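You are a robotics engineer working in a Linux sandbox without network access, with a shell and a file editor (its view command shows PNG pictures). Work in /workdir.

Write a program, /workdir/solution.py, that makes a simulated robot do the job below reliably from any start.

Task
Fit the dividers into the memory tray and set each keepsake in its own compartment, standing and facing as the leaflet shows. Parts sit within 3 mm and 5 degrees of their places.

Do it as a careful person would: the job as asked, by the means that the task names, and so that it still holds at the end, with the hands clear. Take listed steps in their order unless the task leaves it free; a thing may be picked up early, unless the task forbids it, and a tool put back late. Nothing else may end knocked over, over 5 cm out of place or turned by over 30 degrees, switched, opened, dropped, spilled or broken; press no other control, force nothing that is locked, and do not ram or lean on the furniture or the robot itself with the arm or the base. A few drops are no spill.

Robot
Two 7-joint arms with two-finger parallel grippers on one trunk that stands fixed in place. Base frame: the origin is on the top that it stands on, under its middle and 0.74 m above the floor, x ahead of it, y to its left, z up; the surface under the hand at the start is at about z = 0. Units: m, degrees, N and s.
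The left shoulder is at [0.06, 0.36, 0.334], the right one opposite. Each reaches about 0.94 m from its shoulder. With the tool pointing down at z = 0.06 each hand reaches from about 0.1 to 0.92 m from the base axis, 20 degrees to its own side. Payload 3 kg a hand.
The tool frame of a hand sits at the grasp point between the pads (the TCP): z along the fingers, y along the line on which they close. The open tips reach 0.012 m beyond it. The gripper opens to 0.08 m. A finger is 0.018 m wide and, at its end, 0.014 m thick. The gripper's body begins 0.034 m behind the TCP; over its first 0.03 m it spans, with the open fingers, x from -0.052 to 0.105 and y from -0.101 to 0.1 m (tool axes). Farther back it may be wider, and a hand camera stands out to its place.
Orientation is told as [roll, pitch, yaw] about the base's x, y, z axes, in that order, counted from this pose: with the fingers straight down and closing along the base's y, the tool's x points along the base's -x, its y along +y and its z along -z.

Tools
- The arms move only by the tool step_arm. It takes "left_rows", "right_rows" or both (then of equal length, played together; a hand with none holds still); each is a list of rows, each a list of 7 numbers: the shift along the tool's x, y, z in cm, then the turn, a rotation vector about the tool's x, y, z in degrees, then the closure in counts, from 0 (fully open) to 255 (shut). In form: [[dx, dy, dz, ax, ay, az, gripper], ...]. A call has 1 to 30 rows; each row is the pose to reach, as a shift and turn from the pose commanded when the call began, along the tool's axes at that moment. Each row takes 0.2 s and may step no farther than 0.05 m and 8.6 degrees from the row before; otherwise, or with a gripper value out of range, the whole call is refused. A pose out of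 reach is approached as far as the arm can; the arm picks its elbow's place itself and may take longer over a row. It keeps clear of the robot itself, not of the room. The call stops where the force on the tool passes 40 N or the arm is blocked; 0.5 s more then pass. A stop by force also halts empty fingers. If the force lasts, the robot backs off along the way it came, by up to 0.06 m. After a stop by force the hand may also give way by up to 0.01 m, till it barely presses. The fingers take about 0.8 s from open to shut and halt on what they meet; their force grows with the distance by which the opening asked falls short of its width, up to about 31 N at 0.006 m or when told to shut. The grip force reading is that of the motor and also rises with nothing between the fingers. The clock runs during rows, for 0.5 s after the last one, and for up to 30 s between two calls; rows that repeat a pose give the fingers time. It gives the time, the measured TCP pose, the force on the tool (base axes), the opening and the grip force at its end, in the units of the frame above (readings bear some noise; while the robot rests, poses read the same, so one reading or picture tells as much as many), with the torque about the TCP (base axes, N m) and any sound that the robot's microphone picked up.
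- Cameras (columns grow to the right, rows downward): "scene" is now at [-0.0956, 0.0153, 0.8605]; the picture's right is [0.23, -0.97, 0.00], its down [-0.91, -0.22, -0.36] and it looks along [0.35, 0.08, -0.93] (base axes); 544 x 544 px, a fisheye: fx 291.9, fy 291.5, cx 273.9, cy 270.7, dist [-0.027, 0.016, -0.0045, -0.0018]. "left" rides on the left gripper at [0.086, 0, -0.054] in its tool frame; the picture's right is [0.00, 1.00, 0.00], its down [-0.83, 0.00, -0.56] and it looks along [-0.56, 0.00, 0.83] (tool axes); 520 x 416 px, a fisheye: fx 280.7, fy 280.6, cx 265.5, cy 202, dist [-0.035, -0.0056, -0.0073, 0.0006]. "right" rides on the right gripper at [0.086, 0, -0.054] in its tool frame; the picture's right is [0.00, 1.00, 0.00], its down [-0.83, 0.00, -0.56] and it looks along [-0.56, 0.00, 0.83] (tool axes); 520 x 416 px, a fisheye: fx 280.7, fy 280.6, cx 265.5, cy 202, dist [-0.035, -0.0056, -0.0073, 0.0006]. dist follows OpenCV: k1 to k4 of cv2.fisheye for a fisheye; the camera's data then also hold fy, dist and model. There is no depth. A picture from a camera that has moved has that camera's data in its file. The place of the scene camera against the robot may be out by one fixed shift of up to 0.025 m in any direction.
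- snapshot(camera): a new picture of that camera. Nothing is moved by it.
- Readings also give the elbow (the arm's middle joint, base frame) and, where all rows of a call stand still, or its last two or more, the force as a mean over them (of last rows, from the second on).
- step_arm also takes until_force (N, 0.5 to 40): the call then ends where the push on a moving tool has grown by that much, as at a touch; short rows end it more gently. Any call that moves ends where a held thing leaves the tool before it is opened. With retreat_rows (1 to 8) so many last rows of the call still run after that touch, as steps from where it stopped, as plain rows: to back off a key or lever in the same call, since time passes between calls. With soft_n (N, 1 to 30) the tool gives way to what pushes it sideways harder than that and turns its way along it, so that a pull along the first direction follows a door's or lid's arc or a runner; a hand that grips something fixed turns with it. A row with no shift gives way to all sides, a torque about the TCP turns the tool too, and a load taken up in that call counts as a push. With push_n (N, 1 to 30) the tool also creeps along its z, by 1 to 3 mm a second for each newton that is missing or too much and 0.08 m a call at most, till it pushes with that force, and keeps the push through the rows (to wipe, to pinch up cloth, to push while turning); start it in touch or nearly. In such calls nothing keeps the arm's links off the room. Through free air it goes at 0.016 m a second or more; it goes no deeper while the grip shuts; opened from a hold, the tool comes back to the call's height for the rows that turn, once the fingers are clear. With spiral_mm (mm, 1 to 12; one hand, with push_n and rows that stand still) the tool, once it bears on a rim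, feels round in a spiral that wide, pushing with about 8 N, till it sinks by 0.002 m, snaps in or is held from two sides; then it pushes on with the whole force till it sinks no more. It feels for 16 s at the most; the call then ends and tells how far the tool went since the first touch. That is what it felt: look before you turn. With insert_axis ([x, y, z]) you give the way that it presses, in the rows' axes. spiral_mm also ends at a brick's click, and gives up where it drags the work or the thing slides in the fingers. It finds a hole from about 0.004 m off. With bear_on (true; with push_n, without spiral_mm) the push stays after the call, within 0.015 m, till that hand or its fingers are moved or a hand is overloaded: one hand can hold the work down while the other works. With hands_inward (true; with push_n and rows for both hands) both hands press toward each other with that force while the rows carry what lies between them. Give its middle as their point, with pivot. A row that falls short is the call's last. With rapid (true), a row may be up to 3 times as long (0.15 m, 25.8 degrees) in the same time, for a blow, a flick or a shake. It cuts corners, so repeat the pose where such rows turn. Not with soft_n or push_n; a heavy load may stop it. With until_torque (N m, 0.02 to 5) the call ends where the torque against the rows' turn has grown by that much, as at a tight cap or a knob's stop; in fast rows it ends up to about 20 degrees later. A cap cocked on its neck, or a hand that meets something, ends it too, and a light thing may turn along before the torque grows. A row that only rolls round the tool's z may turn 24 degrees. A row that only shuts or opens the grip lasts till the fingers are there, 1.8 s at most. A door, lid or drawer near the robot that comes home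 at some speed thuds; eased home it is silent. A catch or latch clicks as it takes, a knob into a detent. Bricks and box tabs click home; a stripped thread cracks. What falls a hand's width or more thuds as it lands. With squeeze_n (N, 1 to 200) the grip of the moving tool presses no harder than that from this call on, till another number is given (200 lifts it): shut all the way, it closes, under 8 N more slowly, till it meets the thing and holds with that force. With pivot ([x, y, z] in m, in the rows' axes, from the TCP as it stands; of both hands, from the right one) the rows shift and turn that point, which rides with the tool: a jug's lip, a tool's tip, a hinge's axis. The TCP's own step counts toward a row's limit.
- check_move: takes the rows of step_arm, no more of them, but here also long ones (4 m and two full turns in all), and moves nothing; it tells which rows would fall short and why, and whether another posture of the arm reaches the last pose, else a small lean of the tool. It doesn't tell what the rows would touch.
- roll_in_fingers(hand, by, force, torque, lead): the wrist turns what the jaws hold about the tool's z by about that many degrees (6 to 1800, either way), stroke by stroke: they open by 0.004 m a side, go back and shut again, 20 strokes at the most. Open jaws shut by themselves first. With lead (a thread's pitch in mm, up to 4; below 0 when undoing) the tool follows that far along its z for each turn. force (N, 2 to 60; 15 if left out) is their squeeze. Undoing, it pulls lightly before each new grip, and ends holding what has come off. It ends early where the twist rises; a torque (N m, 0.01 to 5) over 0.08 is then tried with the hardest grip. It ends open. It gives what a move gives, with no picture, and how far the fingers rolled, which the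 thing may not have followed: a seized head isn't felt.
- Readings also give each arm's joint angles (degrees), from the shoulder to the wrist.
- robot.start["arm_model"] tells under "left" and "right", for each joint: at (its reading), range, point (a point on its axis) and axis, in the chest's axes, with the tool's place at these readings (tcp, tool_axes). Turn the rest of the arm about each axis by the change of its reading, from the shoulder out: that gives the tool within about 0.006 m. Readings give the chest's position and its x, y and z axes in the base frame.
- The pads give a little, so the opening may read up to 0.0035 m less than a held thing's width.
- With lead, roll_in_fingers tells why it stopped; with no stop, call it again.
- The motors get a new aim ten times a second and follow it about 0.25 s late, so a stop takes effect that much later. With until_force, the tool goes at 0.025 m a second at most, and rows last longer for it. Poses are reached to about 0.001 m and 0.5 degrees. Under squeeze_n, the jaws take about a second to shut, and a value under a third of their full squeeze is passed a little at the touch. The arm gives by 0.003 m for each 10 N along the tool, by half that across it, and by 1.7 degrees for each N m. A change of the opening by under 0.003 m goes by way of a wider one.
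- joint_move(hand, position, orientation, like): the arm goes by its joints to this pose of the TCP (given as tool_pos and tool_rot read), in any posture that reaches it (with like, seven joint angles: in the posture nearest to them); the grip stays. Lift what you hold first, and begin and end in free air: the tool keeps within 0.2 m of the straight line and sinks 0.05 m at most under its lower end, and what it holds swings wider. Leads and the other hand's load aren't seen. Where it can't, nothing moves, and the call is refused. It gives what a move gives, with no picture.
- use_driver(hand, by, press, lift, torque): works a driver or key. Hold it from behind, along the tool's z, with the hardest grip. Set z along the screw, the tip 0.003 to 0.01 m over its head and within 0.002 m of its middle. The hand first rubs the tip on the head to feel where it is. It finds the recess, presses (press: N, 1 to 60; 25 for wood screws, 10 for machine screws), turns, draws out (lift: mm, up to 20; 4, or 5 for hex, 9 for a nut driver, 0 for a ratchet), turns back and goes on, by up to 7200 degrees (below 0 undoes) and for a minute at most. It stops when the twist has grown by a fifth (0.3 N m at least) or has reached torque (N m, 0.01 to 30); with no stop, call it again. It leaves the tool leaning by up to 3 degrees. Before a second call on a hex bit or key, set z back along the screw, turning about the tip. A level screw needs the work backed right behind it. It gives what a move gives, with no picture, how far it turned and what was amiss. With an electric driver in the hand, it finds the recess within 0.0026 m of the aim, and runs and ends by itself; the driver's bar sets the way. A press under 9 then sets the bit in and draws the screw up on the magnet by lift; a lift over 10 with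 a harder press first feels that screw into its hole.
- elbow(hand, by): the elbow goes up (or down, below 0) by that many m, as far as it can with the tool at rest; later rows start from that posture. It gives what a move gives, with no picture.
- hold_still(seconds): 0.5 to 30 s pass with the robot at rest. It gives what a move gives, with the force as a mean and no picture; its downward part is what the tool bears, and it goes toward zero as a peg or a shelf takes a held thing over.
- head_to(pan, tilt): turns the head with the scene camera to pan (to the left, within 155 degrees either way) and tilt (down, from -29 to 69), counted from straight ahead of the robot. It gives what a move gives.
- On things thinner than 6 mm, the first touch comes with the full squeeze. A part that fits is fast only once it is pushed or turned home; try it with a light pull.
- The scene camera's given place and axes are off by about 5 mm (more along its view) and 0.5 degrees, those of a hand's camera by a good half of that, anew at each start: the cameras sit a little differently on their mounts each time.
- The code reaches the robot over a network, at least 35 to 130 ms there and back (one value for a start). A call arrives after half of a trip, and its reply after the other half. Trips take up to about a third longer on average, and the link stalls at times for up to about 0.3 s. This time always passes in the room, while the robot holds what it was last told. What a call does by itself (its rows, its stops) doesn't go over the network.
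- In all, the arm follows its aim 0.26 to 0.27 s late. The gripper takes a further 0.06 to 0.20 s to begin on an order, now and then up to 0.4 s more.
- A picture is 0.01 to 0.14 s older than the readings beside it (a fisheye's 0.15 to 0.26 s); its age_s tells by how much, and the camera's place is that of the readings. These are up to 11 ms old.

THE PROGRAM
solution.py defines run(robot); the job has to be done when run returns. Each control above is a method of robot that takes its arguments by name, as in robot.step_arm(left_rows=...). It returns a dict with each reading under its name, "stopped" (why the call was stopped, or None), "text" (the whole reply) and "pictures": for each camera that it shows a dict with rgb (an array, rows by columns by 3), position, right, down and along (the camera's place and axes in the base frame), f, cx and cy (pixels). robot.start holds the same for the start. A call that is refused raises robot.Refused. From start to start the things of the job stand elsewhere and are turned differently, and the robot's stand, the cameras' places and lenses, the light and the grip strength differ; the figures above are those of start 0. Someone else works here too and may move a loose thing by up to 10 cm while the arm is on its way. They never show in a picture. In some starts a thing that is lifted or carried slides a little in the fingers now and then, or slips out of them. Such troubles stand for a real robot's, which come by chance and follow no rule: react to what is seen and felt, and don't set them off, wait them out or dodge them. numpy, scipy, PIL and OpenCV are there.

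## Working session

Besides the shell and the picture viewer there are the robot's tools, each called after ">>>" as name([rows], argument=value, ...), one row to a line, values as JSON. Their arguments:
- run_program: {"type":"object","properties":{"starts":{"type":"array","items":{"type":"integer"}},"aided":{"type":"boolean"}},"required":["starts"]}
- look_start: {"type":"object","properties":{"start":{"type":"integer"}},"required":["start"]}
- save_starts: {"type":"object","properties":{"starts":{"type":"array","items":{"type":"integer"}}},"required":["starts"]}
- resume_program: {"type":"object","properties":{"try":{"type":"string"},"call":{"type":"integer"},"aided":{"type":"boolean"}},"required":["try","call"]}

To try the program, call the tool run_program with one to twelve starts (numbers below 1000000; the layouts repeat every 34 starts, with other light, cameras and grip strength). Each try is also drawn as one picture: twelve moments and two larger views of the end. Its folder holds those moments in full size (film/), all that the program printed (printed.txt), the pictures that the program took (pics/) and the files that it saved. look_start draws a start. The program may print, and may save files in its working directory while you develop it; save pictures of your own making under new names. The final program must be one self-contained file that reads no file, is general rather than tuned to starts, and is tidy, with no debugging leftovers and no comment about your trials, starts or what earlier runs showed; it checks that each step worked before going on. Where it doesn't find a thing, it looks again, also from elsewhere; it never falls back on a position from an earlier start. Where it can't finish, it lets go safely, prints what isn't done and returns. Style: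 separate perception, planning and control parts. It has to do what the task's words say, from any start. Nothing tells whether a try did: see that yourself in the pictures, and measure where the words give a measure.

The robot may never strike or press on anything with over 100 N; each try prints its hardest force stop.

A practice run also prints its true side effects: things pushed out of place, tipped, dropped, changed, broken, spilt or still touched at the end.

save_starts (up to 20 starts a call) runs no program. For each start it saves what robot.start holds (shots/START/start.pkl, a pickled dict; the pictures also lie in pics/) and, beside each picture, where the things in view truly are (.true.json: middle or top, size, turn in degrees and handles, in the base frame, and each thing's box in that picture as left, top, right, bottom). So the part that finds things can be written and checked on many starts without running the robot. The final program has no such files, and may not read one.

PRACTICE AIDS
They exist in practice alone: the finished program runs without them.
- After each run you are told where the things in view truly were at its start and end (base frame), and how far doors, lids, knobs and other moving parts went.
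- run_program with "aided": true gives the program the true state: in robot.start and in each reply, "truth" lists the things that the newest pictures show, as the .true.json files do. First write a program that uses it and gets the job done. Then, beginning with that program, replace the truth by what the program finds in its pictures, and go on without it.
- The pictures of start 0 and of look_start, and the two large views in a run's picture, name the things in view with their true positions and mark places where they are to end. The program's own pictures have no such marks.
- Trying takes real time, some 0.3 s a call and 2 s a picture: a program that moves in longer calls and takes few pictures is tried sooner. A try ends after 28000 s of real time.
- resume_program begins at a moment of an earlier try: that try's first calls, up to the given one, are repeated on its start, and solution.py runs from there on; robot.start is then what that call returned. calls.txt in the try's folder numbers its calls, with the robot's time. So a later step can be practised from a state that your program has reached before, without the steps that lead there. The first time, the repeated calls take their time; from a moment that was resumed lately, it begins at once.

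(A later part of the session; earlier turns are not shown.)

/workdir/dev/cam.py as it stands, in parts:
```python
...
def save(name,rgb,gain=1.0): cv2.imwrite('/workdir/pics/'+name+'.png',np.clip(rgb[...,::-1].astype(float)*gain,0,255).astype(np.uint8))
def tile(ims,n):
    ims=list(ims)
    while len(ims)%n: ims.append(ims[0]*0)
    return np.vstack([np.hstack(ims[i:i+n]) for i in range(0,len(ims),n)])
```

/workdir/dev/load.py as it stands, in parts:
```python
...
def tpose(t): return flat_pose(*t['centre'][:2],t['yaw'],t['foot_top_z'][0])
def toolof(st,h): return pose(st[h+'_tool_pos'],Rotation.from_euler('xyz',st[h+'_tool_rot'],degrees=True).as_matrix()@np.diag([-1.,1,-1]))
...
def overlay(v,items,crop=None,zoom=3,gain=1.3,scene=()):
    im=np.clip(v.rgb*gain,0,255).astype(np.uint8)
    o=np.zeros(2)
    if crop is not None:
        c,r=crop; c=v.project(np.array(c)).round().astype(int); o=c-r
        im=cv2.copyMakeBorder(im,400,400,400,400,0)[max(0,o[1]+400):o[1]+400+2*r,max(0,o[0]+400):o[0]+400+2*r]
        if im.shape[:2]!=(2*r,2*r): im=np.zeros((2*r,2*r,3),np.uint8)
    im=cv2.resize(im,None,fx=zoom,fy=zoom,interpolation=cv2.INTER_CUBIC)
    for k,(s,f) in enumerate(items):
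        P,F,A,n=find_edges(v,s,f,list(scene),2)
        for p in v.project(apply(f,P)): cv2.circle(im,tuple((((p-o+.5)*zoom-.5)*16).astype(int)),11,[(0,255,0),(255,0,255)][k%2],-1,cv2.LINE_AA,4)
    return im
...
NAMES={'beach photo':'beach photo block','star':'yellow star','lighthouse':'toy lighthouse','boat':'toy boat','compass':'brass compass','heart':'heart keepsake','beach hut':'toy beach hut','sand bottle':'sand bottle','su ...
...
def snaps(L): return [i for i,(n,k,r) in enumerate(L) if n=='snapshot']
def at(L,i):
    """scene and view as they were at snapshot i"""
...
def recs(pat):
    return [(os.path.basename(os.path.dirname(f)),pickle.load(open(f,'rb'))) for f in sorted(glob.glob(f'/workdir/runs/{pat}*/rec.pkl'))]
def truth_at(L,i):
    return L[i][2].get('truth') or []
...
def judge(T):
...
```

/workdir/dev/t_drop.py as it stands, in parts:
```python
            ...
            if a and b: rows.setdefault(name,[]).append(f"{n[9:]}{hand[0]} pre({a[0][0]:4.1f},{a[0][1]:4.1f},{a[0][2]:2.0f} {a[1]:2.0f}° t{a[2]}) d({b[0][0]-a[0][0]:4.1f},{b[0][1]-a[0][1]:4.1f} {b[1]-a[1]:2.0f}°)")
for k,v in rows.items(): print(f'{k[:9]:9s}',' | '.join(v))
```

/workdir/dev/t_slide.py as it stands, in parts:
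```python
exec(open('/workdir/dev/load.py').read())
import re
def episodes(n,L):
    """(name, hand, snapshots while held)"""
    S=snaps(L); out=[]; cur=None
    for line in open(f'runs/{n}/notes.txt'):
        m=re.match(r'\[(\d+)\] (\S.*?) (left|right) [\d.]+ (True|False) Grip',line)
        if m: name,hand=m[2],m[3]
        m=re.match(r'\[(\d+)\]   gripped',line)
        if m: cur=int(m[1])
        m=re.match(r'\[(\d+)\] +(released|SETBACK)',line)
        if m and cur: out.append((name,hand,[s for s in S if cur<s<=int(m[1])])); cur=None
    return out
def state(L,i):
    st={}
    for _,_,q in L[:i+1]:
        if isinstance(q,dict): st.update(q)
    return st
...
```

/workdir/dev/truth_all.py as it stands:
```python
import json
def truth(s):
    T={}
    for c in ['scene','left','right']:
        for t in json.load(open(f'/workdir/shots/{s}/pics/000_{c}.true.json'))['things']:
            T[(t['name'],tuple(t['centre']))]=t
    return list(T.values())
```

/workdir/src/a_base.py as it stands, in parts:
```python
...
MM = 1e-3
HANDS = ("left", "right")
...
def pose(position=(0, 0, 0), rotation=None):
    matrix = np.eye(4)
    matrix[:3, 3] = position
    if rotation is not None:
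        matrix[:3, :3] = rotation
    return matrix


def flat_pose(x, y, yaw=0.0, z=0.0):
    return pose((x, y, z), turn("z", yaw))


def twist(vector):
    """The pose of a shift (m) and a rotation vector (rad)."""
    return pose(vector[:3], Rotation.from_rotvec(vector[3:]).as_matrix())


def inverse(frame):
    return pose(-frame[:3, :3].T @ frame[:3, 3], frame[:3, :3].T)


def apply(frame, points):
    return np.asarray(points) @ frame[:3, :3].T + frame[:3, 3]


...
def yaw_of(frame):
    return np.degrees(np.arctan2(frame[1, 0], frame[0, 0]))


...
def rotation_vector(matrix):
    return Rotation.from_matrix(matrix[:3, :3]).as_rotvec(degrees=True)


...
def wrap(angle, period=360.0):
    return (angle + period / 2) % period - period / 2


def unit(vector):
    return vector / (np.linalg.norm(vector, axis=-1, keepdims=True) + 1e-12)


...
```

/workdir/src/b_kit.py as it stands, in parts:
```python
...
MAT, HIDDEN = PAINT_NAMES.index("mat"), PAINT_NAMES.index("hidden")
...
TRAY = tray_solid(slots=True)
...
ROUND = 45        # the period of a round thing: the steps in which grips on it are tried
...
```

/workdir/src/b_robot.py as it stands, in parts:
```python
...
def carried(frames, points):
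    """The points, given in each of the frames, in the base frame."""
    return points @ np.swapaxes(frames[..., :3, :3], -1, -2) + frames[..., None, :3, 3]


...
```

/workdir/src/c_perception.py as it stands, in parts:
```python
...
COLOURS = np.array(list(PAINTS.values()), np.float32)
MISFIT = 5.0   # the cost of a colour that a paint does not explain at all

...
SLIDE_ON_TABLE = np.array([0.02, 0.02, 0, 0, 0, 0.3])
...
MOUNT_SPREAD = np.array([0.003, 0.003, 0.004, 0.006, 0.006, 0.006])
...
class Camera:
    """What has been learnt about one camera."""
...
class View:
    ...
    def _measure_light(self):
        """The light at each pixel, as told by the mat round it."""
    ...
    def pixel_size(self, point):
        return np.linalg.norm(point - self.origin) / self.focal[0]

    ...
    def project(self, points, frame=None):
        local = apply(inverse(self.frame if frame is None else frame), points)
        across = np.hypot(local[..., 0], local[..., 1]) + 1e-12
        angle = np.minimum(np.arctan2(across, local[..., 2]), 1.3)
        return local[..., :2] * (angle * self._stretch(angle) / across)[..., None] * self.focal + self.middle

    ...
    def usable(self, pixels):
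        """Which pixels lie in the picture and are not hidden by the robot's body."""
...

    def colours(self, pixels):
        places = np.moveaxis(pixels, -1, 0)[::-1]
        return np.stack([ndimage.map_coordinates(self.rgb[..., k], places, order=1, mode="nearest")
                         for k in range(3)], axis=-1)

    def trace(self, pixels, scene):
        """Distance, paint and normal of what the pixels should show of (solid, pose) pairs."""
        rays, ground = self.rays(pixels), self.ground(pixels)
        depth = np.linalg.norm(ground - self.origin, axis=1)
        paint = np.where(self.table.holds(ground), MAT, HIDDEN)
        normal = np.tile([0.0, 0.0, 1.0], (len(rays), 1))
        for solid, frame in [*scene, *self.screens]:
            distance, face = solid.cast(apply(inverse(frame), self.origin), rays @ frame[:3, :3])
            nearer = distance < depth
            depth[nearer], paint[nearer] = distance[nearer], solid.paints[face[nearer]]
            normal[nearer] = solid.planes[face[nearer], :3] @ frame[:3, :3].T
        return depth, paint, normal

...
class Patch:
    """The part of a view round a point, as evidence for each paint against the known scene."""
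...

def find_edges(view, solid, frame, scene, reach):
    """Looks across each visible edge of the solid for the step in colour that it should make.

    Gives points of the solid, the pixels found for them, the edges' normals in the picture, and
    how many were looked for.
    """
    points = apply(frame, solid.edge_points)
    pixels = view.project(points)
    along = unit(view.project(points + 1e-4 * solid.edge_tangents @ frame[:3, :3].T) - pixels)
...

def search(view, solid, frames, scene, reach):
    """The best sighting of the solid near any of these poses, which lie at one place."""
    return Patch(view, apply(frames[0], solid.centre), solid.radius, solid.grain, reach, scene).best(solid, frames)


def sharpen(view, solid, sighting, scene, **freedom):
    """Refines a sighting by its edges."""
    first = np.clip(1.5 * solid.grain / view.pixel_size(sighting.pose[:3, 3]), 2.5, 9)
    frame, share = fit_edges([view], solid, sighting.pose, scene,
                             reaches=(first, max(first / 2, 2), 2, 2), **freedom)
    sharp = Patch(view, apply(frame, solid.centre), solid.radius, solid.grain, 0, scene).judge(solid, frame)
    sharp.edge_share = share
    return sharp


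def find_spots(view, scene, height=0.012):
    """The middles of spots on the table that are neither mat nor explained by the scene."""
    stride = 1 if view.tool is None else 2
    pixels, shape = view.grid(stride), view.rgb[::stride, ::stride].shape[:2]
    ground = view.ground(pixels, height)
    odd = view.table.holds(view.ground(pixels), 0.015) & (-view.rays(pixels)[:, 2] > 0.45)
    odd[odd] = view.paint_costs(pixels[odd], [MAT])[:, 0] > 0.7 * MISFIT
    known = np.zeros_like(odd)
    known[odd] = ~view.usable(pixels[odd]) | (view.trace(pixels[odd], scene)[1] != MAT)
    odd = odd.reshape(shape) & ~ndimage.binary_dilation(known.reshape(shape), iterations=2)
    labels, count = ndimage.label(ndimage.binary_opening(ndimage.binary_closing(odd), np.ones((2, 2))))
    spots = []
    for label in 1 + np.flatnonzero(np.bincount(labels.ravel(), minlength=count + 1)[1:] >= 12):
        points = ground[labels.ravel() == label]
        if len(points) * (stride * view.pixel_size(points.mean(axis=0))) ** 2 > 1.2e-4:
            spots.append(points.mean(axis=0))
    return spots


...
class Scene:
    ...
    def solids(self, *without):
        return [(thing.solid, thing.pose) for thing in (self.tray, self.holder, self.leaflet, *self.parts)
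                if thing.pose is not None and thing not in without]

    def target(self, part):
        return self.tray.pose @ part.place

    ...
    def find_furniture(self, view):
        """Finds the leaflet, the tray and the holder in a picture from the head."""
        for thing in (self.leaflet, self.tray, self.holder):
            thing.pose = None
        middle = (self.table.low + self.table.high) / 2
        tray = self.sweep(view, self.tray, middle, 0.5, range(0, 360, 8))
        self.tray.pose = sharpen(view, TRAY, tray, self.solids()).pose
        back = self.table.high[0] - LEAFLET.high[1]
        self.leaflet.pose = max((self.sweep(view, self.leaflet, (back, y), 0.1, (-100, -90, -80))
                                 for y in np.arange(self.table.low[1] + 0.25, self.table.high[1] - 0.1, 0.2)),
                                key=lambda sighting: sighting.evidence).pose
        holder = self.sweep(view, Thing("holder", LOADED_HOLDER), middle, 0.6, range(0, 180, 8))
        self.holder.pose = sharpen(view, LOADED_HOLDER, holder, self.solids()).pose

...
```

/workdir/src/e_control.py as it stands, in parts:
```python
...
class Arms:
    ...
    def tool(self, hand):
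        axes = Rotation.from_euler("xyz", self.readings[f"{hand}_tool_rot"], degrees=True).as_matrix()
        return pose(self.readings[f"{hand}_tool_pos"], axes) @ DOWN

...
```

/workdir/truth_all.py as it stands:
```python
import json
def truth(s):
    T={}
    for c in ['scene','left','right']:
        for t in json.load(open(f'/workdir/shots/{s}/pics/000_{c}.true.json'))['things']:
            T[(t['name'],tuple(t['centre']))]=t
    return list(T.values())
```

```bash
cd /workdir; cat > /tmp/t.py <<'E'
__name__='x'
exec(open('/workdir/dev/t_slide.py').read())
for n,L in recs('013'):
    for h in HANDS:
        P=[]
        for i in snaps(L):
            if L[i][1]['camera']==h:
                p=L[i][2]['pictures'][h]; tool=toolof(state(L,i),h)
                ax=np.column_stack([p[k] for k in ('right','down','along')])
                P.append([*apply(inverse(tool),p['position'])*1000,*Rotation.from_matrix(tool[:3,:3].T@ax).as_euler('zyx',degrees=True)])
        P=np.array(P); print(n,h,P.mean(0).round(2),P.std(0).round(2),p['f'],p['fy'],p['cx'],p['cy'])
print(p['position'],p['right'],list(p.keys()),state(L,i)['right_tool_pos'],state(L,i)['right_tool_rot'])
E
python /tmp/t.py
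```

```text
013_start18 left [ 86.15  -0.19 -52.78  89.93 -34.23  -0.11] [0.33 0.24 0.16 0.03 0.11 0.07] 280.7 280.6 265.5 202.0
013_start18 right [ 86.62   1.42 -54.25  89.93 -34.12  -0.01] [1.04 0.68 0.17 0.04 0.05 0.08] 280.7 280.6 265.5 202.0
013_start22 left [ 86.05  -0.17 -52.66  89.94 -34.2   -0.03] [0.36 0.33 0.17 0.04 0.04 0.05] 280.7 280.6 265.5 202.0
013_start22 right [ 87.43   0.92 -54.26  89.94 -34.24  -0.03] [1.03 0.9  0.15 0.03 0.03 0.04] 280.7 280.6 265.5 202.0
013_start31 left [ 86.04   0.1  -53.03  89.92 -34.19  -0.04] [0.26 0.25 0.15 0.04 0.04 0.05] 280.7 280.6 265.5 202.0
013_start31 right [ 86.72  -0.82 -54.27  89.91 -34.24  -0.04] [0.78 0.9  0.17 0.04 0.04 0.04] 280.7 280.6 265.5 202.0
013_start33 left [ 86.3    0.18 -52.93  90.09 -34.21   0.08] [0.29 0.25 0.14 0.04 0.04 0.04] 280.7 280.6 265.5 202.0
013_start33 right [ 85.63  -1.17 -54.22  90.09 -34.24   0.03] [1.   0.5  0.17 0.04 0.03 0.04] 280.7 280.6 265.5 202.0
[ 0.3779 -0.1152  0.1661] [-0.9944 -0.1059 -0.0022] ['position', 'right', 'down', 'along', 'f', 'cx', 'cy', 'fy', 'dist', 'model', 'age_s', 'rgb'] [0.3524, -0.3599, 0.7055] [0.0, -0.2, 0.1]
```

```bash
cd /workdir; cat > /tmp/t.py <<'E'
__name__='x'
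exec(open('/workdir/dev/t_slide.py').read())
for n,L in recs('013_start3'):
    out=[]
    for line in open(f'runs/{n}/notes.txt'):
        m=re.match(r'\[(\d+)\]   see tray \[(.*?)\] (\S+) c(\S+) v(\S+) e(\S+)',line)
        if m:
            p=np.array(m[2].split(),float); out.append(f"{m[1]}:{p[0]%10:.1f},{p[1]%10:.1f},{float(m[3]):.1f} c{m[4]} e{m[6][1:]}")
    print(n,' | '.join(out[::2]))
n,L=recs('013_start31')[0]
ims=[]
for i in (59,232,256,397,486,517):
    sc,v=at(L,i); S=snaps(L); sc2=at(L,S[S.index(i)+1])[0]
    ims.append(overlay(v,[(TRAY,sc2.tray.pose)],zoom=1,gain=1.2,scene=sc2.solids(sc2.tray)))
save('m',tile(ims,3))
E
python /tmp/t.py
```

```text
013_start31 56:0.5,6.4,-82.4 c4.3 e.97 | 72:0.4,6.4,-82.3 c4.3 e.92 | 92:0.6,6.6,-82.4 c4.3 e.85 | 121:0.7,6.8,-82.3 c3.9 e.86 | 137:0.6,6.9,-82.3 c4.0 e.86 | 156:0.3,6.5,-82.3 c3.6 e.68 | 186:0.7,6.6,-82.4 c3.9 e.82 | 202:0.3,6.5,-82.4 c4.0 e.79 | 232:0.4,6.7,-82.4 c4.3 e.86 | 263:0.6,6.7,-82.5 c3.6 e.77 | 293:0.0,6.5,-82.4 c3.3 e.64 | 368:0.5,6.6,-82.4 c3.9 e.81 | 397:0.5,6.9,-82.4 c3.8 e.76 | 426:0.3,6.5,-82.3 c3.7 e.73 | 457:0.5,6.7,-82.4 c3.6 e.83 | 486:0.7,6.8,-82.3 c3.8 e.74 | 517:9.8,6.7,-82.2 c3.1 e.86 | 550:0.4,7.1,-82.4 c3.4 e.75
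013_start33 55:8.4,3.9,96.0 c4.4 e.95 | 71:8.2,4.4,95.8 c4.3 e.88 | 91:8.3,4.6,95.9 c4.4 e.84 | 129:8.2,4.5,95.8 c3.9 e.94 | 145:8.4,4.1,95.8 c4.0 e.91 | 165:8.2,4.4,95.8 c3.5 e.89 | 200:8.3,3.7,95.8 c3.9 e.79 | 229:8.2,3.9,95.7 c3.5 e.82 | 255:8.2,4.1,95.8 c3.5 e.85 | 282:8.0,4.0,96.0 c4.1 e.80 | 311:8.1,3.9,96.0 c4.1 e.83 | 339:8.1,3.9,96.0 c3.7 e.85 | 365:8.0,3.4,96.0 c3.7 e.80 | 392:8.0,3.8,96.0 c4.2 e.84 | 421:7.7,3.7,96.0 c3.6 e.75 | 455:8.0,3.6,96.0 c3.7 e.86
```

View /workdir/pics/m.png

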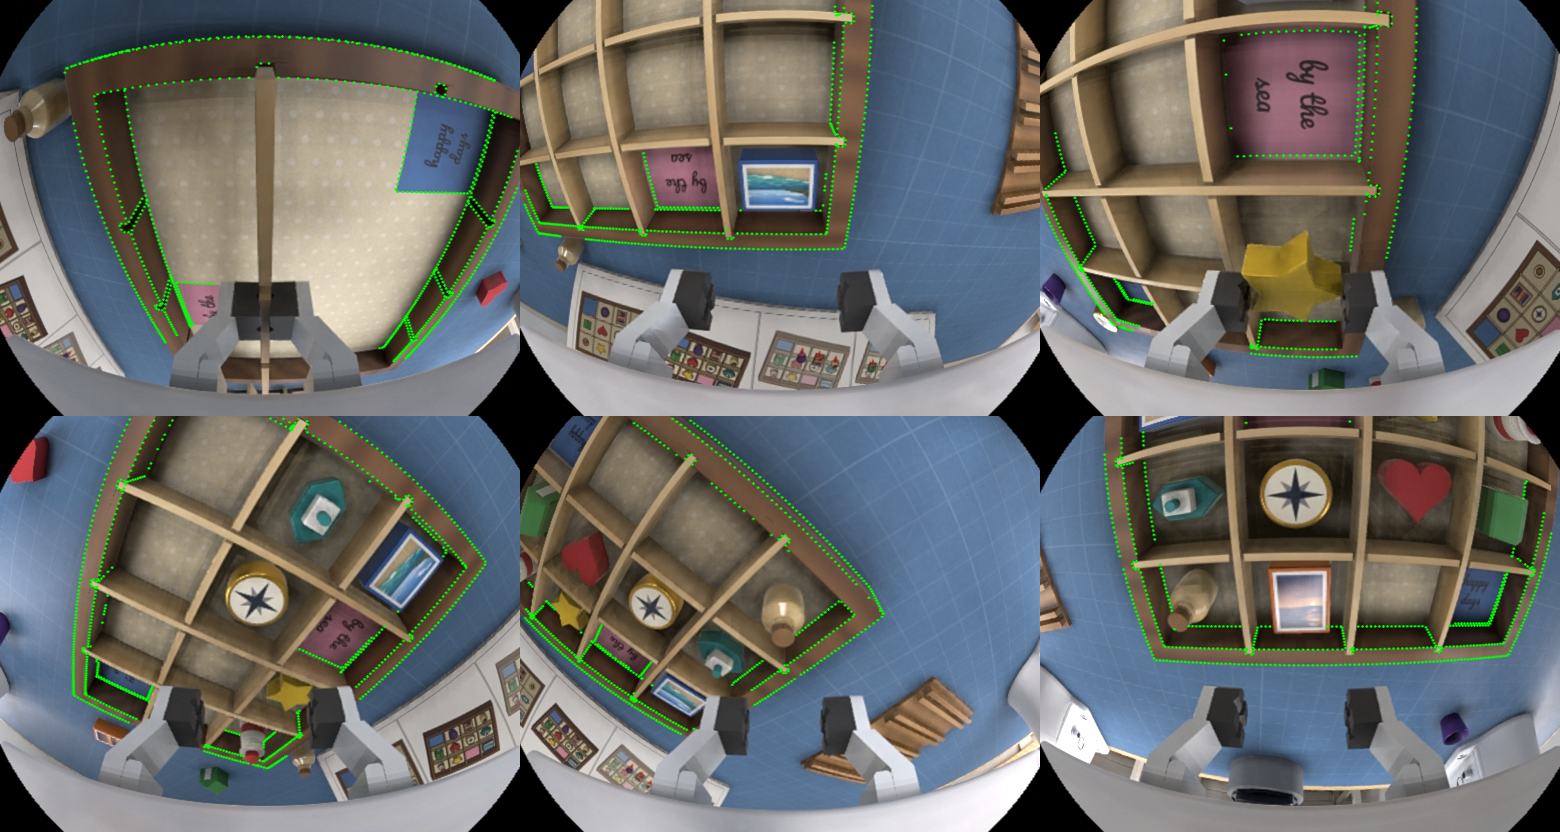

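```bash
cd /workdir; cat > dev/t_cell.py <<'E'
__name__='x'
exec(open('/workdir/dev/t_slide.py').read())
def cell_cases(pat):
    for n,L in recs(pat):
        S=snaps(L)
        for line in open(f'runs/{n}/notes.txt'):
            m=re.match(r'\[(\d+)\] (\S.*?) (left|right) [\d.]+ (True|False) Grip',line)
            if m: name,hand=m[2],m[3]
            m=re.match(r'\[(\d+)\]   released',line)
            if m and 'divider' not in name:
                i=[s for s in S if s>int(m[1])][0]
                sc,v=at(L,i); sc.tray.pose=at(L,S[S.index(i)+1])[0].tray.pose
                T=[t for t in truth_at(L,i) if t['name']==NAMES[name]]
                if T: yield n,i,sc,v,[p for p in sc.parts if p.name==name][0],tpose(T[0])@pose((0,-0.0019*(name=='star'),0))
res={}; ims=[]
for n,i,sc,v,p,P in cell_cases(sys.argv[1]):
    if n in('013_start18',): continue
    others=sc.solids(p); seat=sc.target(p)
    frames=[seat] if p.period==ROUND else [seat@flat_pose(0,0,y) for y in range(-12,13,4)]
    s0=search(v,p.solid,frames,others,0.008); s=sharpen(v,p.solid,s0,others)
    e=(s.pose[:3,3]-P[:3,3])@v.tool[:3,:3]*1000; e0=(s0.pose[:3,3]-P[:3,3])@v.tool[:3,:3]*1000
    dy=0 if p.period==ROUND else wrap(yaw_of(s.pose)-yaw_of(P),p.period)
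    res.setdefault(p.name,[]).append(f"{e[0]:4.1f},{e[1]:4.1f} {dy:4.1f}° c{s.clarity:.1f} e{s.edge_share:.2f}")
    ims.append(overlay(v,[(p.solid,s.pose)],(apply(s.pose,p.solid.centre),50),zoom=3 if len(sys.argv)>2 else 2,gain=1.3,scene=others))
for k,x in res.items(): print(f'{k[:9]:9s}',' | '.join(x))
save('m',tile(ims[:int(sys.argv[2]) if len(sys.argv)>2 else 30],5 if len(sys.argv)>2 else 10))
E
python dev/t_cell.py 013_start3 20
```

```text
beach pho  0.0, 0.0 -0.3° c2.4 e0.81 | -0.6,-0.4 -0.2° c1.7 e0.66
star       0.9,-0.1 -2.3° c4.4 e0.48 | -0.5, 0.4 -0.0° c3.7 e0.59
lighthous -1.0, 0.2  0.0° c1.2 e0.57 | -1.3,-0.4  0.0° c1.2 e0.54
boat      -0.4,-0.3  1.6° c2.2 e0.72 | -1.2,-0.2  0.1° c1.8 e0.78
compass    0.1, 0.3 -0.2° c1.6 e0.44 | -0.0, 0.3 -0.6° c1.5 e0.49
heart      0.2, 0.7 -2.0° c4.5 e0.66 | -0.2, 0.4 -5.5° c3.6 e0.52
beach hut  0.0, 1.2 -0.1° c4.2 e0.46 |  0.4,-1.7 -0.4° c4.3 e0.61
sand bott  0.7,-1.3  0.0° c1.4 e0.26 |  0.8, 1.2  0.0° c1.3 e0.41
sunset ph -1.1,-0.1  0.5° c0.0 e0.74 | -0.5, 0.4 -0.2° c0.0 e0.84
pail      -2.4, 0.4  0.0° c2.5 e0.46 |  0.3, 1.5  0.0° c2.8 e0.56
```

View /workdir/pics/m.png

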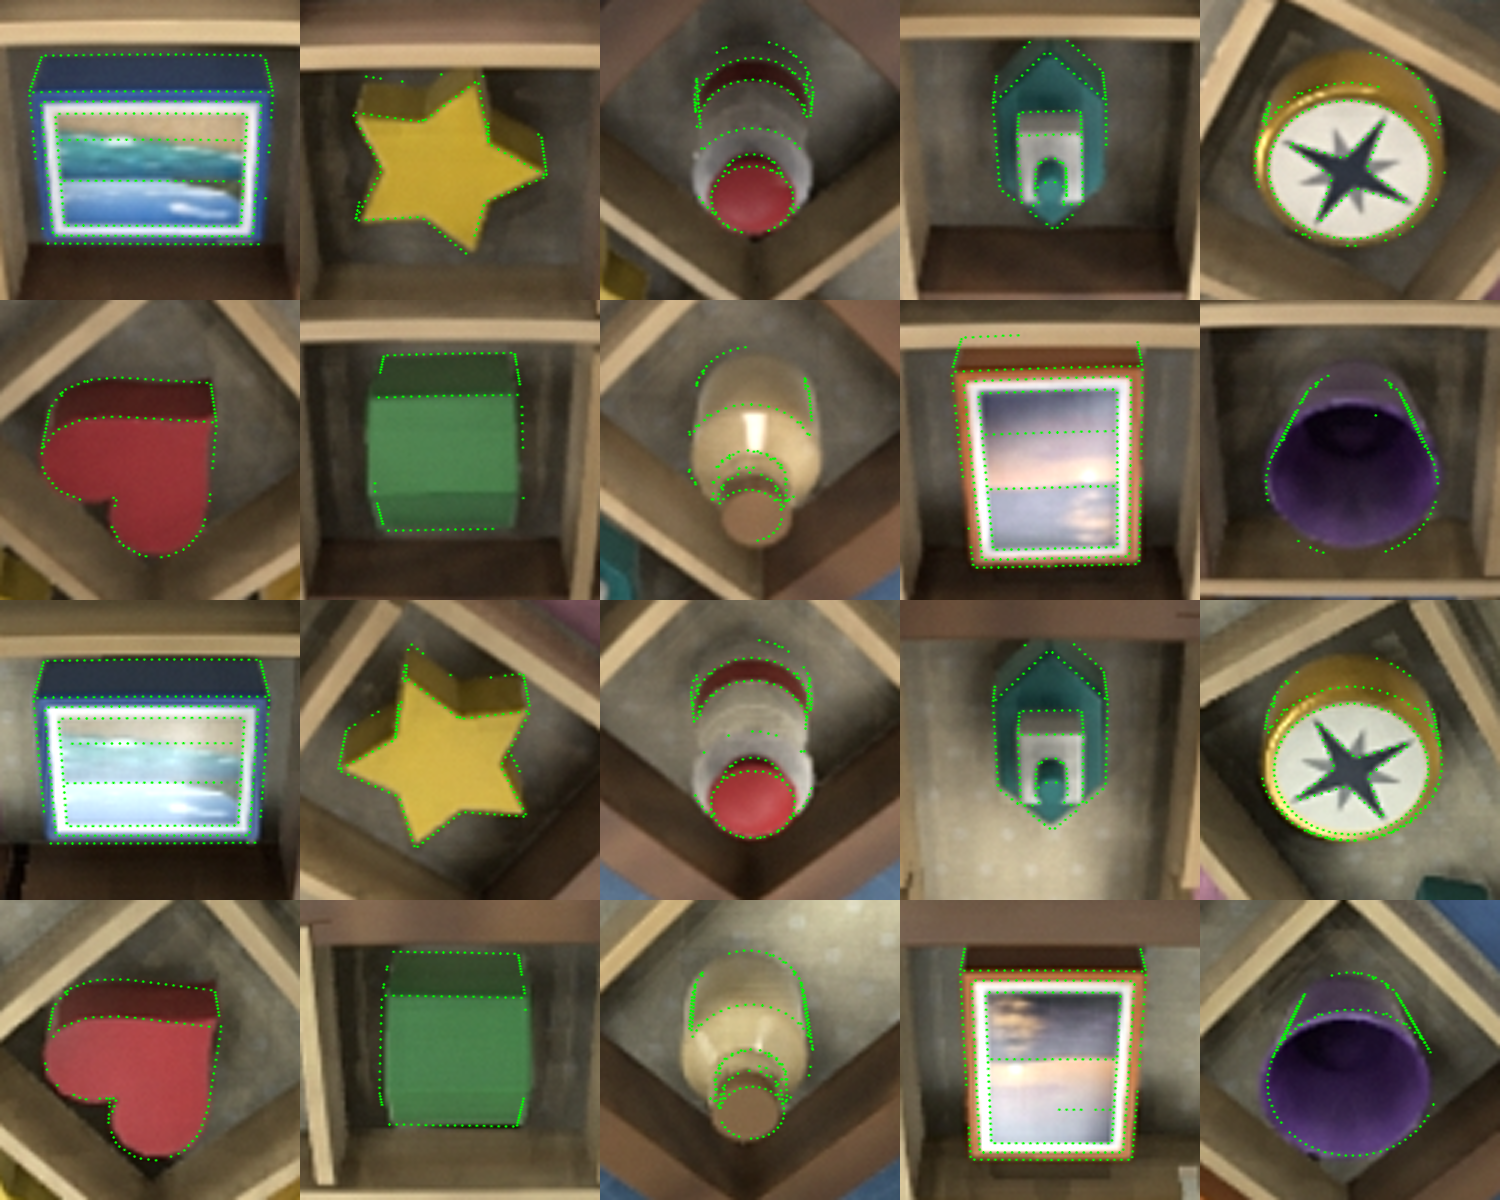

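```bash
cd /workdir; cp -r src /tmp/src_v1; python - <<'E'
s=open('src/c_perception.py').read()
a=s.index("def find_edges("); b=s.index("def search(")
s=s[:a]+'''def hue_of(colours):
    logs = np.log(colours + DARK)
    return logs - logs.mean(axis=-1, keepdims=True)


class Outline:
    """The edges of a solid that a view should show, and what should lie on either side of each."""

    def __init__(self, view, solid, frame, scene):
        points = apply(frame, solid.edge_points)
        pixels = view.project(points)
        along = unit(view.project(points + 1e-4 * solid.edge_tangents @ frame[:3, :3].T) - pixels)
        across = along[:, ::-1] * [1, -1]
        kept = np.flatnonzero(view.usable(pixels))
        probes = pixels[kept] + np.array([-1.0, 0.0, 1.0])[:, None, None] * across[kept]
        depth, paint, normal = (values.reshape(3, len(kept), *values.shape[1:])
                                for values in view.trace(probes.reshape(-1, 2), [(solid, frame), *scene]))
        looks = COLOURS[paint] * (0.6 + 0.4 * normal[..., 2:])
        flush = (np.sum(normal[0] * normal[2], axis=1) > 0.99) & (np.abs(depth[0] - depth[2]) < 3 * MM)
        creased = (normal[::2, :, 2].max(axis=0) > 0.5) & (np.sum(normal[0] * normal[2], axis=1) < 0.5)
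        gap = depth - np.linalg.norm(points[kept] - view.origin, axis=1)
        shows = ((gap[1] > -0.5 * MM) & (np.abs(gap).min(axis=0) < 2 * MM) & np.all(paint != HIDDEN, axis=0)
                 & ((paint[0] != paint[2]) | creased))
        self.view, self.index = view, kept[shows]
        self.points, self.along, self.across = solid.edge_points[self.index], along[self.index], across[self.index]
        self.hues = hue_of(COLOURS[paint[::2, shows]] * view.camera.tint)
        self.contrast = np.log((looks[2] + DARK) / (looks[0] + DARK))[shows]
        self.reversed_weight = np.where(flush, 0, 0.6)[shows]   # shadows can reverse a step, but not a print's

    def _colours(self, pixels):
        return np.mean([self.view.colours(pixels + side * self.along) for side in (-0.8, 0.8)], axis=0)

    def likeness(self, pixels):
        """From 0 to 1, how much the picture looks like each edge at pixels given for it."""
        sides = np.array([self._colours(pixels + side * self.across) for side in (-1.3, 1.3)])
        step = np.log((sides[1] + DARK) / (sides[0] + DARK))
        amiss = sum(np.sum((hue_of(colours) - hue) ** 2, axis=-1) for colours, hue in zip(sides, self.hues))
        sense = np.where(np.sum(step * self.contrast, axis=-1) > 0, 1, self.reversed_weight)
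        size = np.linalg.norm(step, axis=-1)
        return size / (size + 0.3) * sense / np.sqrt(1 + amiss / 0.05)

    def support(self, frames):
        """The mean likeness of the edges for each of these poses of the solid."""
        return self.likeness(self.view.project(carried(frames, self.points))).sum(axis=-1) / max(len(self.index), 1)

    def match(self, frame, reach):
        """Looks across each edge; gives where it lies in the picture, and whether it was found."""
        pixels = self.view.project(apply(frame, self.points))
        offsets = np.arange(-np.ceil(reach) - 1, np.ceil(reach) + 1.1, 0.5)
        profile = self._colours(pixels + offsets[:, None, None] * self.across)
        slope = np.linalg.norm(profile[2:] - profile[:-2], axis=-1)
        before, peak, after, offsets = slope[:-2], slope[1:-1], slope[2:], offsets[2:-2, None]
        merit = (self.likeness(pixels + offsets[..., None] * self.across) * np.exp(-0.5 * (offsets / reach) ** 2)
                 * ((peak >= before) & (peak > after) & (peak > 3)))
        exact = offsets + (before - after) / (4 * np.minimum(before - 2 * peak + after, -1e-6))
        shift = np.take_along_axis(exact, merit.argmax(axis=0)[None], axis=0)[0]
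        return pixels + shift[:, None] * self.across, merit.max(axis=0) > 0.08


def twists(vectors):
    frames = np.tile(np.eye(4), (len(vectors), 1, 1))
    frames[:, :3, :3], frames[:, :3, 3] = Rotation.from_rotvec(vectors[:, 3:]).as_matrix(), vectors[:, :3]
    return frames


def vote(view, solid, frame, scene, spread, axes=np.eye(4), pivot=None):
    """The pose, within about the spread along the axes, whose edges the view supports best."""
    outline = Outline(view, solid, frame, scene)
    pivot = pose(apply(frame, solid.centre) if pivot is None else pivot, axes[:3, :3])
    random, best = np.random.default_rng(0), np.zeros((1, 6))
    for scale in (1, 0.3, 0.12):
        tried = np.vstack([best, best[np.arange(500) % len(best)] + scale * random.normal(size=(500, 6)) * (spread > 0)])
        frames = pivot @ twists(tried * spread) @ inverse(pivot) @ frame
        order = np.argsort(0.004 * np.linalg.norm(tried, axis=1) - outline.support(frames))
        best = tried[order[:10]]
    return frames[order[0]]


def fit_edges(views, solid, frame, scene, spread=SLIDE_ON_TABLE, axes=np.eye(4),
              reaches=(6, 4, 2.5, 2), calibrate=False, bias=None):
    """Moves the solid, by about the spread along the axes, till its edges lie on the views'.

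    With calibrate, the camera's mount is fitted too. The bias tells how many pixels off each
    edge is known to lie. Gives the pose and the share of edges that fit.
    """
    camera = views[0].camera
    pivot = pose(apply(frame, solid.centre), axes[:3, :3])
    spreads = np.concatenate([spread, MOUNT_SPREAD * calibrate])
    free = np.flatnonzero(spreads)
    bias = np.zeros(len(solid.edge_points)) if bias is None else bias

    def unpack(values):
        full = np.zeros(12)
        full[free] = values * spreads[free]
        mount = twist(full[6:]) if calibrate else camera.mount_error
        return pivot @ twist(full[:6]) @ inverse(pivot) @ frame, mount

    def residuals(values, matches):
        placed, mount = unpack(values)
        misses = []
        for outline, pixels, found in matches:
            shown = outline.view.project(apply(placed, outline.points), pose(camera.shift) @ outline.view.given @ mount)
            misses.append((np.sum((shown - pixels) * outline.across, axis=1) + bias[outline.index])[found])
        return np.concatenate([*misses, values])

    values = np.zeros(len(free))
    for reach in reaches:
        placed, camera.mount_error = unpack(values)
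        outlines = [Outline(view, solid, placed, scene) for view in views]
        matches = [(outline, *outline.match(placed, reach)) for outline in outlines]
        result = least_squares(residuals, values, args=(matches,), loss="cauchy", f_scale=reach / 4, max_nfev=15)
        values = result.x
    placed, camera.mount_error = unpack(values)
    sought = sum(len(outline.index) for outline in outlines)
    return placed, np.sum(np.abs(result.fun[:-len(free)]) < 1) / max(sought, 1)


'''+s[b:]
a=s.index("    def colours(self, pixels):"); b=s.index("    def trace(")
s=s[:a]+'''    def colours(self, pixels):
        flat = pixels.reshape(-1, 2).astype(np.float32)
        rows = np.resize(flat, (len(flat) // 1024 + 1, 1024, 2))
        values = cv2.remap(self.rgb, rows, None, cv2.INTER_LINEAR, borderMode=cv2.BORDER_REPLICATE)
        return values.reshape(-1, 3)[:len(flat)].reshape(*pixels.shape[:-1], 3)

'''+s[b:]
s=s.replace('''MISFIT = 5.0''','''DARK = 10      # added to colours, so that the grain in dark places doesn't count as a hue
MISFIT = 5.0''')
a=s.index("def sharpen("); b=s.index("def find_spots(")
s=s[:a]+'''def sharpen(view, solid, frame, scene):
    """Refines the pose of a standing solid by its edges."""
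    slack = max(1.5 * solid.grain, view.pixel_size(frame[:3, 3]))
    frame = vote(view, solid, frame, scene, np.array([slack, slack, 0, 0, 0, slack / solid.radius]))
    frame, share = fit_edges([view], solid, frame, scene, reaches=(3, 2, 2))
    sharp = Patch(view, apply(frame, solid.centre), solid.radius, solid.grain, 0, scene).judge(solid, frame)
    sharp.edge_share = share
    return sharp


'''+s[b:]
s=s.replace("sharpen(view, TRAY, tray,","sharpen(view, TRAY, tray.pose,").replace("LOADED_HOLDER, holder, self","LOADED_HOLDER, holder.pose, self")
open('src/c_perception.py','w').write(s)
s=open('dev/load.py').read()
s=s.replace("P,F,A,n=find_edges(v,s,f,list(scene),2)","ol=Outline(v,s,f,list(scene)); P=ol.points[ol.match(f,2)[1]]")
open('dev/load.py','w').write(s)
s=open('dev/t_cell.py').read()
s=s.replace("sharpen(v,p.solid,s0,","sharpen(v,p.solid,s0.pose,")
open('dev/t_cell.py','w').write(s)
E
time python dev/t_cell.py 013 20
```

```text
beach pho -0.5,-0.0 -0.2° c2.6 e0.84 |  0.1,-0.0 -0.2° c2.4 e0.90 | -0.6,-0.4 -0.1° c1.7 e0.71
star       0.1,-0.2  0.2° c4.2 e0.80 |  0.7, 0.3 -0.3° c4.5 e0.92 | -0.2, 0.3  0.4° c3.7 e0.82
lighthous -1.2, 0.2  0.0° c0.6 e0.58 | -1.0, 0.1  0.0° c1.2 e0.70 | -1.5,-0.3  0.0° c1.2 e0.73
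boat      -1.0,-0.0  0.6° c1.8 e0.82 | -0.1,-0.3  2.0° c2.2 e0.83 | -1.2,-0.3  0.1° c1.8 e0.84
compass   -0.2,-0.2  0.2° c1.2 e0.81 |  0.1, 0.2  0.2° c1.6 e0.91 |  0.1, 0.2 -0.4° c1.5 e0.92
heart      0.2, 0.1 -1.3° c4.4 e0.76 |  0.3, 0.3 -1.1° c4.5 e0.83 |  0.1, 0.1 -1.6° c3.6 e0.80
beach hut  0.1,-0.3  0.2° c3.5 e0.89 |  0.2, 0.0  0.2° c4.3 e0.98 |  0.5,-0.7  0.3° c4.3 e0.90
sand bott -0.3, 0.3  0.0° c1.3 e0.79 | -0.4,-0.0  0.0° c1.4 e0.76 |  0.9, 0.0  0.0° c1.4 e0.82
sunset ph  0.2,-0.2  0.5° c1.8 e0.88 | -1.1, 0.0  0.2° c0.0 e0.86 | -0.5, 0.4 -0.3° c0.0 e0.89
pail      -1.0, 0.5  0.0° c2.6 e0.75 | -0.6, 1.4  0.0° c2.5 e0.71 | -1.3, 0.6  0.0° c2.9 e0.68
real	0m30.791s
user	0m32.937s
sys	0m2.086s
```

```bash
cd /workdir; cat > dev/t_table.py <<'E'
__name__='x'
exec(open('/workdir/dev/t_slide.py').read())
def table_cases(pat,skip=('013_start18',)):
    for n,L in recs(pat):
        if n in skip: continue
        S=snaps(L)
        for name,hand,idx in episodes(n,L):
            k=S.index(idx[0])
            for j,i in enumerate(S[k-2:k+1]):
                sc,v=at(L,i); tool=v.tool; T=[t for t in truth_at(L,i) if t['name']==NAMES[name]]
                if not T: continue
                g=toolof(state(L,idx[0]),hand)[:3,3]
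                t=min(T,key=lambda t:np.linalg.norm(np.array(t['centre'])-g))
                p=min([p for p in sc.parts if p.name==name and p.pose is not None],key=lambda p:np.linalg.norm(p.pose[:3,3]-t['centre']))
                yield n,i,j,sc,v,p,tpose(t)@pose((0,-0.0019*(name=='star'),0))
E
cat > /tmp/t.py <<'E'
exec(open('/workdir/dev/t_table.py').read())
ims=[]; seen={}
for n,i,j,sc,v,p,P in table_cases('013_start3'):
    if p.name in ('lighthouse','pail','boat','heart') and j==1 and (n,p.name) not in seen:
        seen[n,p.name]=1
        s=sharpen(v,p.solid,P,sc.solids(p))
        im=overlay(v,[(p.solid,s.pose)],(apply(s.pose,p.solid.centre),62),zoom=3,gain=1.5,scene=sc.solids(p)); ims.append(im)
save('m',tile(ims,4))
E
python /tmp/t.py
```

```text
(no output)
```

View /workdir/pics/m.png

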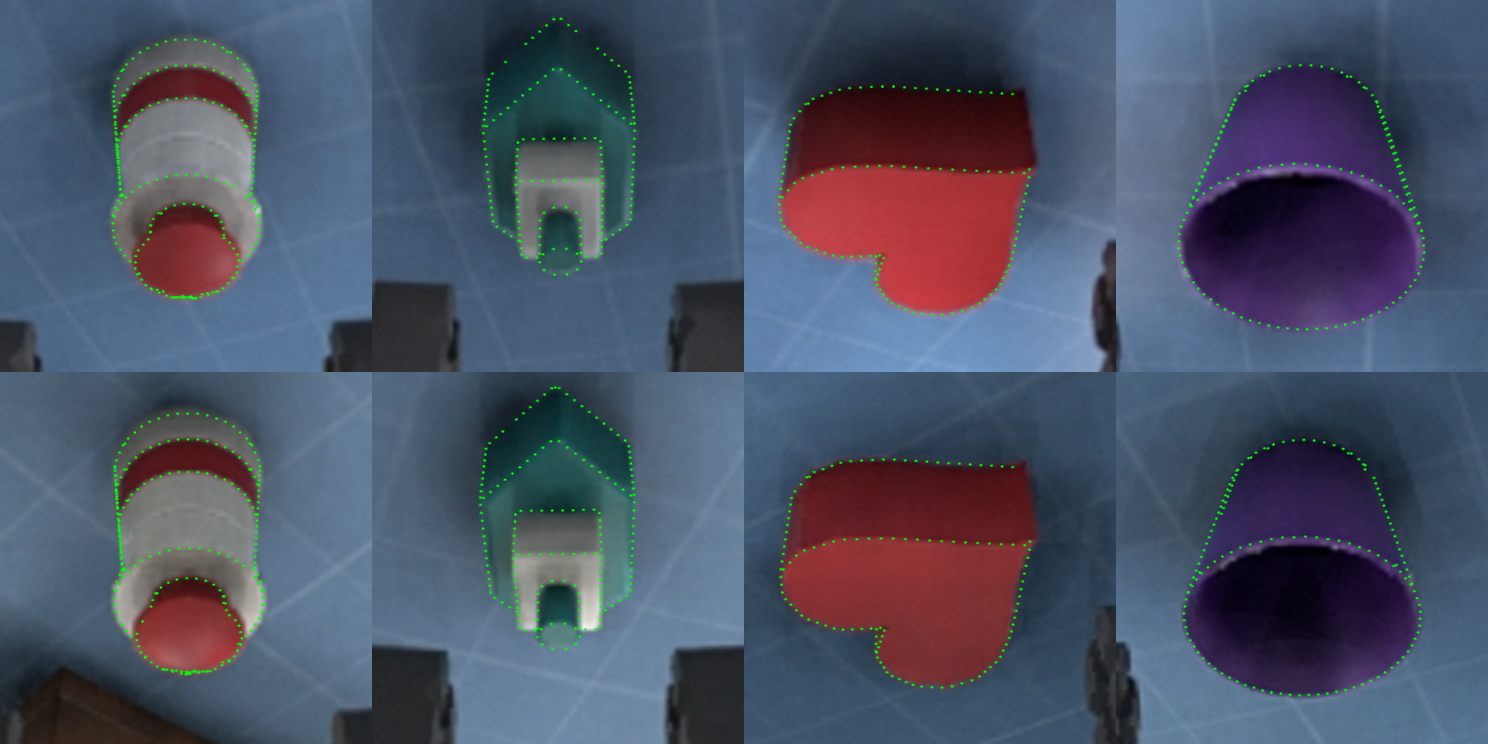

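```bash
cd /workdir; cat > dev/t_bias.py <<'E'
exec(open('/workdir/dev/t_table.py').read())
def recal(L,extra=0):
    S=snaps(L); cams={}
    for h in HANDS:
        idx=[i for i in S if L[i][1]['camera']==h][:4]; cam=Camera(); views=[]
        for i in idx:
            sc,v=at(L,i); v.camera=cam; v.light=v._measure_light(); views.append(v)
        sc=at(L,S[9])[0]
        P,share=fit_edges(views,TRAY,sc.tray.pose,sc.solids(sc.tray),reaches=(9,6,4,2.5,2),calibrate=True)
        cams[h]=cam.mount_error; print(h,round(share,2),(P[:2,3]*1000).round(1),round(yaw_of(P),2),(cam.mount_error[:3,3]*1000).round(1),rotation_vector(cam.mount_error).round(2))
    return cams
C={n:recal(L) for n,L in recs('013') if n!='013_start18'}
res={}
for n,i,j,sc,v,p,P in table_cases('013'):
    h='left' if np.allclose(v.camera.mount_error,C[n]['left'],atol=0.001) else 'right'
    h=min(HANDS,key=lambda h:np.abs(v.camera.mount_error-C[n][h]).sum()); v.camera.mount_error=C[n][h]
    s=sharpen(v,p.solid,P,sc.solids(p)); e=(s.pose[:3,3]-P[:3,3])*1000
    res.setdefault(p.name,{}).setdefault(j,[]).append([*(e@v.tool[:3,:3])[:2],*(e@P[:3,:3])[:2],0 if p.period==ROUND else wrap(yaw_of(s.pose)-yaw_of(P),p.period),s.edge_share])
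for k,r in res.items(): print(f'{k[:13]:13s}',' | '.join(' '.join(f'{x:5.2f}' for x in np.mean(r[j],0)) for j in r))
print({t['name']:t['size'] for t in truth(0)+truth(8)})
E
python dev/t_bias.py
```

```text
left 0.94 [272.6  44.1] -173.54 [2.4 0.1 0.2] [-0.28  0.17 -0.06]
right 0.94 [272.6  44. ] -173.67 [ 0.3  1.  -1.8] [-0.02  0.05 -0.12]
left 0.95 [350.4 -33.3] -82.39 [4.5 3.3 0.8] [-0.41 -0.05  0.1 ]
right 0.95 [350.4 -33.4] -82.37 [-0.   0.  -2.1] [0.05 0.21 0.07]
left 0.94 [358.3  63.7] 96.02 [-0.5  1.7 -4.4] [-0.27  0.06 -0.01]
right 0.94 [358.4  63.8] 96.0 [ 0.4 -0.6  0.9] [-0.33  0.19  0.01]
long divider   0.02 -0.25  0.02  0.25  0.13  0.97 | -0.11 -0.26 -0.11  0.26  0.13  0.96 | -0.19  0.03 -0.19 -0.03  0.29  0.92
short divider -0.49  0.05 -0.49 -0.05  0.35  0.99 | -0.42  0.04 -0.42 -0.04  0.36  0.99 | -0.36  0.31 -0.36 -0.31  0.10  0.98
beach photo   -0.41  0.03 -0.00  0.42  0.24  0.89 | -0.91  0.25 -0.25  0.91  0.01  0.78 | -1.41  0.30 -0.30  1.41  0.16  0.73
star          -0.32 -0.01  0.10 -0.02  0.13  0.93 | -0.54  0.13  0.09 -0.03  0.11  0.79 | -0.82  0.18  0.14  0.48  0.61  0.75
lighthouse    -0.95  0.13 -0.29  0.42  0.00  0.84 | -1.10  0.18 -0.27  0.59  0.00  0.79 | -2.04 -0.10 -0.53  1.14  0.00  0.72
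boat          -0.55 -0.07 -0.63 -0.05  0.18  0.79 | -0.81  0.03 -0.36  0.03  0.35  0.72 | -2.09  0.11 -0.73  0.31  0.26  0.66
compass       -0.29  0.02 -0.20  0.33  0.12  0.94 | -0.64  0.20 -0.04  0.16  0.18  0.88 | -1.32  0.31  0.14 -0.24  0.25  0.78
heart         -0.41  0.58 -0.68 -0.22 -0.75  0.89 | -0.29  0.63 -0.64 -0.28 -0.71  0.84 | -0.75  0.19 -0.67  0.37 -0.39  0.91
beach hut     -0.24  0.06  0.30 -0.05 -0.39  0.93 | -0.50  0.16  0.10  0.10 -0.51  0.94 | -0.86  0.21  0.10 -0.03  0.11  0.90
sand bottle   -0.51  0.10 -0.23 -0.39  0.00  0.82 | -0.70  0.07 -0.43 -0.24  0.00  0.71 | -0.83  0.27 -0.21 -0.39  0.00  0.69
sunset photo  -0.75 -0.36 -0.00  0.27  0.20  0.94 | -1.26  0.22  0.11  0.68  0.13  0.87 | -1.49  0.36  0.21  0.70  0.56  0.73
pail           0.28 -0.05 -0.21  0.03  0.00  0.83 |  0.13  0.00 -0.18  0.06  0.00  0.90 | -0.88  0.26  0.55 -0.43  0.00  0.77
{'memory tray': [0.27, 0.208, 0.034], 'long divider': [0.252, 0.004, 0.024], 'short divider': [0.19, 0.004, 0.024], 'beach photo block': [0.044, 0.034, 0.017], 'yellow star': [0.038, 0.036, 0.016], 'toy lighthouse': [0.026, 0.026, 0.046], 'toy boat': [0.042, 0.022, 0.03], 'brass compass': [0.036, 0.036, 0.016], 'toy beach hut': [0.03, 0.028, 0.033], 'sand bottle': [0.025, 0.025, 0.041], 'sunset photo block': [0.034, 0.044, 0.017], 'toy pail': [0.033, 0.033, 0.027], 'tray leaflet': [0.42, 0.193, 0.265], 'heart keepsake': [0.038, 0.034, 0.016]}
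```

```bash
cd /workdir; cat > /tmp/t.py <<'E'
exec(open('/workdir/dev/t_table.py').read())
for n,L in recs('013_start3'):
    S=snaps(L)
    for h in HANDS:
        idx=[]
        for line in open(f'runs/{n}/notes.txt'):
            m=re.match(r'\[(\d+)\]   see tray',line)
            if m and int(m[1])>205 and L[int(m[1])][1]['camera']==h: idx.append(int(m[1]))
        idx=idx[:8]; cam=Camera(); views=[]
        for i in idx:
            sc,v=at(L,i); old=v.camera.mount_error; v.camera=cam; cam.mount_error=old; v.light=v._measure_light(); views.append(v)
        print(n,h,len(idx),'old',(old[:3,3]*1000).round(1),rotation_vector(old).round(2))
        sc=at(L,idx[0])[0]; others=[(p.solid,p.pose) for p in sc.parts if p.fitted and p.is_divider]
        P,share=fit_edges(views,TRAY,sc.tray.pose,others,reaches=(12,9,6,4,2.5,2),calibrate=True)
        print('   near',round(share,2),(P[:2,3]*1000).round(1),round(yaw_of(P),2),(cam.mount_error[:3,3]*1000).round(1),rotation_vector(cam.mount_error).round(2))
        # residual by edge class
        acc={}
        for v in views:
            ol=Outline(v,TRAY,P,others); px,ok=ol.match(P,2.5); W=apply(P,ol.points); r=np.sum((px-v.project(W))*ol.across,1)
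            for q,w,a,rr in zip(ol.points[ok]*1000,W[ok],ol.across[ok],r[ok]):
                out=np.array([np.sign(q[0]),0,0]) if abs(q[0])-135>abs(q[1])-104 else np.array([0,np.sign(q[1]),0]); 
                d=max(abs(q[0])-135,abs(q[1])-104); key=(round(d),round(q[2]))
                if key[0] in(0,-13) and key[1] in (0,10,34):
                    o=P[:3,:3]@out; J=[(v.project(w+1e-3*u)-v.project(w))@a for u in (o,np.array([0,0,1.]))]
                    acc.setdefault(key,[]).append([*J,rr])
        for k,a in sorted(acc.items()):
            a=np.array(a); a=a[np.abs(a[:,2])<1.5]; print('     ',k,len(a),np.linalg.lstsq(a[:,:2],a[:,2],rcond=None)[0].round(2),end='')
        print()
E
python /tmp/t.py
```

```text
013_start31 left 8 old [4.5 3.2 0.8] [-0.42 -0.04  0.09]
   near 0.81 [350.4 -33.5] -82.42 [4.2 2.9 1. ] [-0.52 -0.03  0.13]
      (-13, 10) 1009 [-0.07  0.43]      (-13, 34) 1249 [ 0.21 -0.13]      (0, 34) 1333 [-0.14 -0.15]
013_start31 right 8 old [-0.1 -0.  -2.1] [0.04 0.22 0.07]
   near 0.81 [350.4 -33.3] -82.41 [ 0.2 -0.1 -2. ] [0.   0.14 0.14]
      (-13, 10) 830 [-0.07  0.49]      (-13, 34) 1469 [ 0.2  -0.06]      (0, 0) 407 [ 1.67 15.62]      (0, 34) 1601 [-0.06 -0.2 ]
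013_start33 left 8 old [-0.6  1.6 -4.3] [-0.27  0.07 -0.02]
   near 0.82 [358.2  63.7] 96.02 [-0.7  1.7 -4.4] [-0.25  0.16 -0.05]
      (-13, 10) 1113 [-0.01  0.19]      (-13, 34) 1365 [ 0.15 -0.01]      (0, 0) 138 [-15.74 -60.01]      (0, 34) 1520 [-0.11 -0.13]
013_start33 right 6 old [ 0.4 -0.6  0.9] [-0.34  0.18  0.02]
   near 0.79 [357.7  64.8] 96.05 [0.5 0.  1.4] [-0.31  0.16 -0.2 ]
      (-13, 10) 808 [0.14 0.14]      (-13, 34) 952 [ 0.23 -0.18]      (0, 0) 132 [1.9  8.69]      (0, 34) 1002 [-0.02 -0.23]
```

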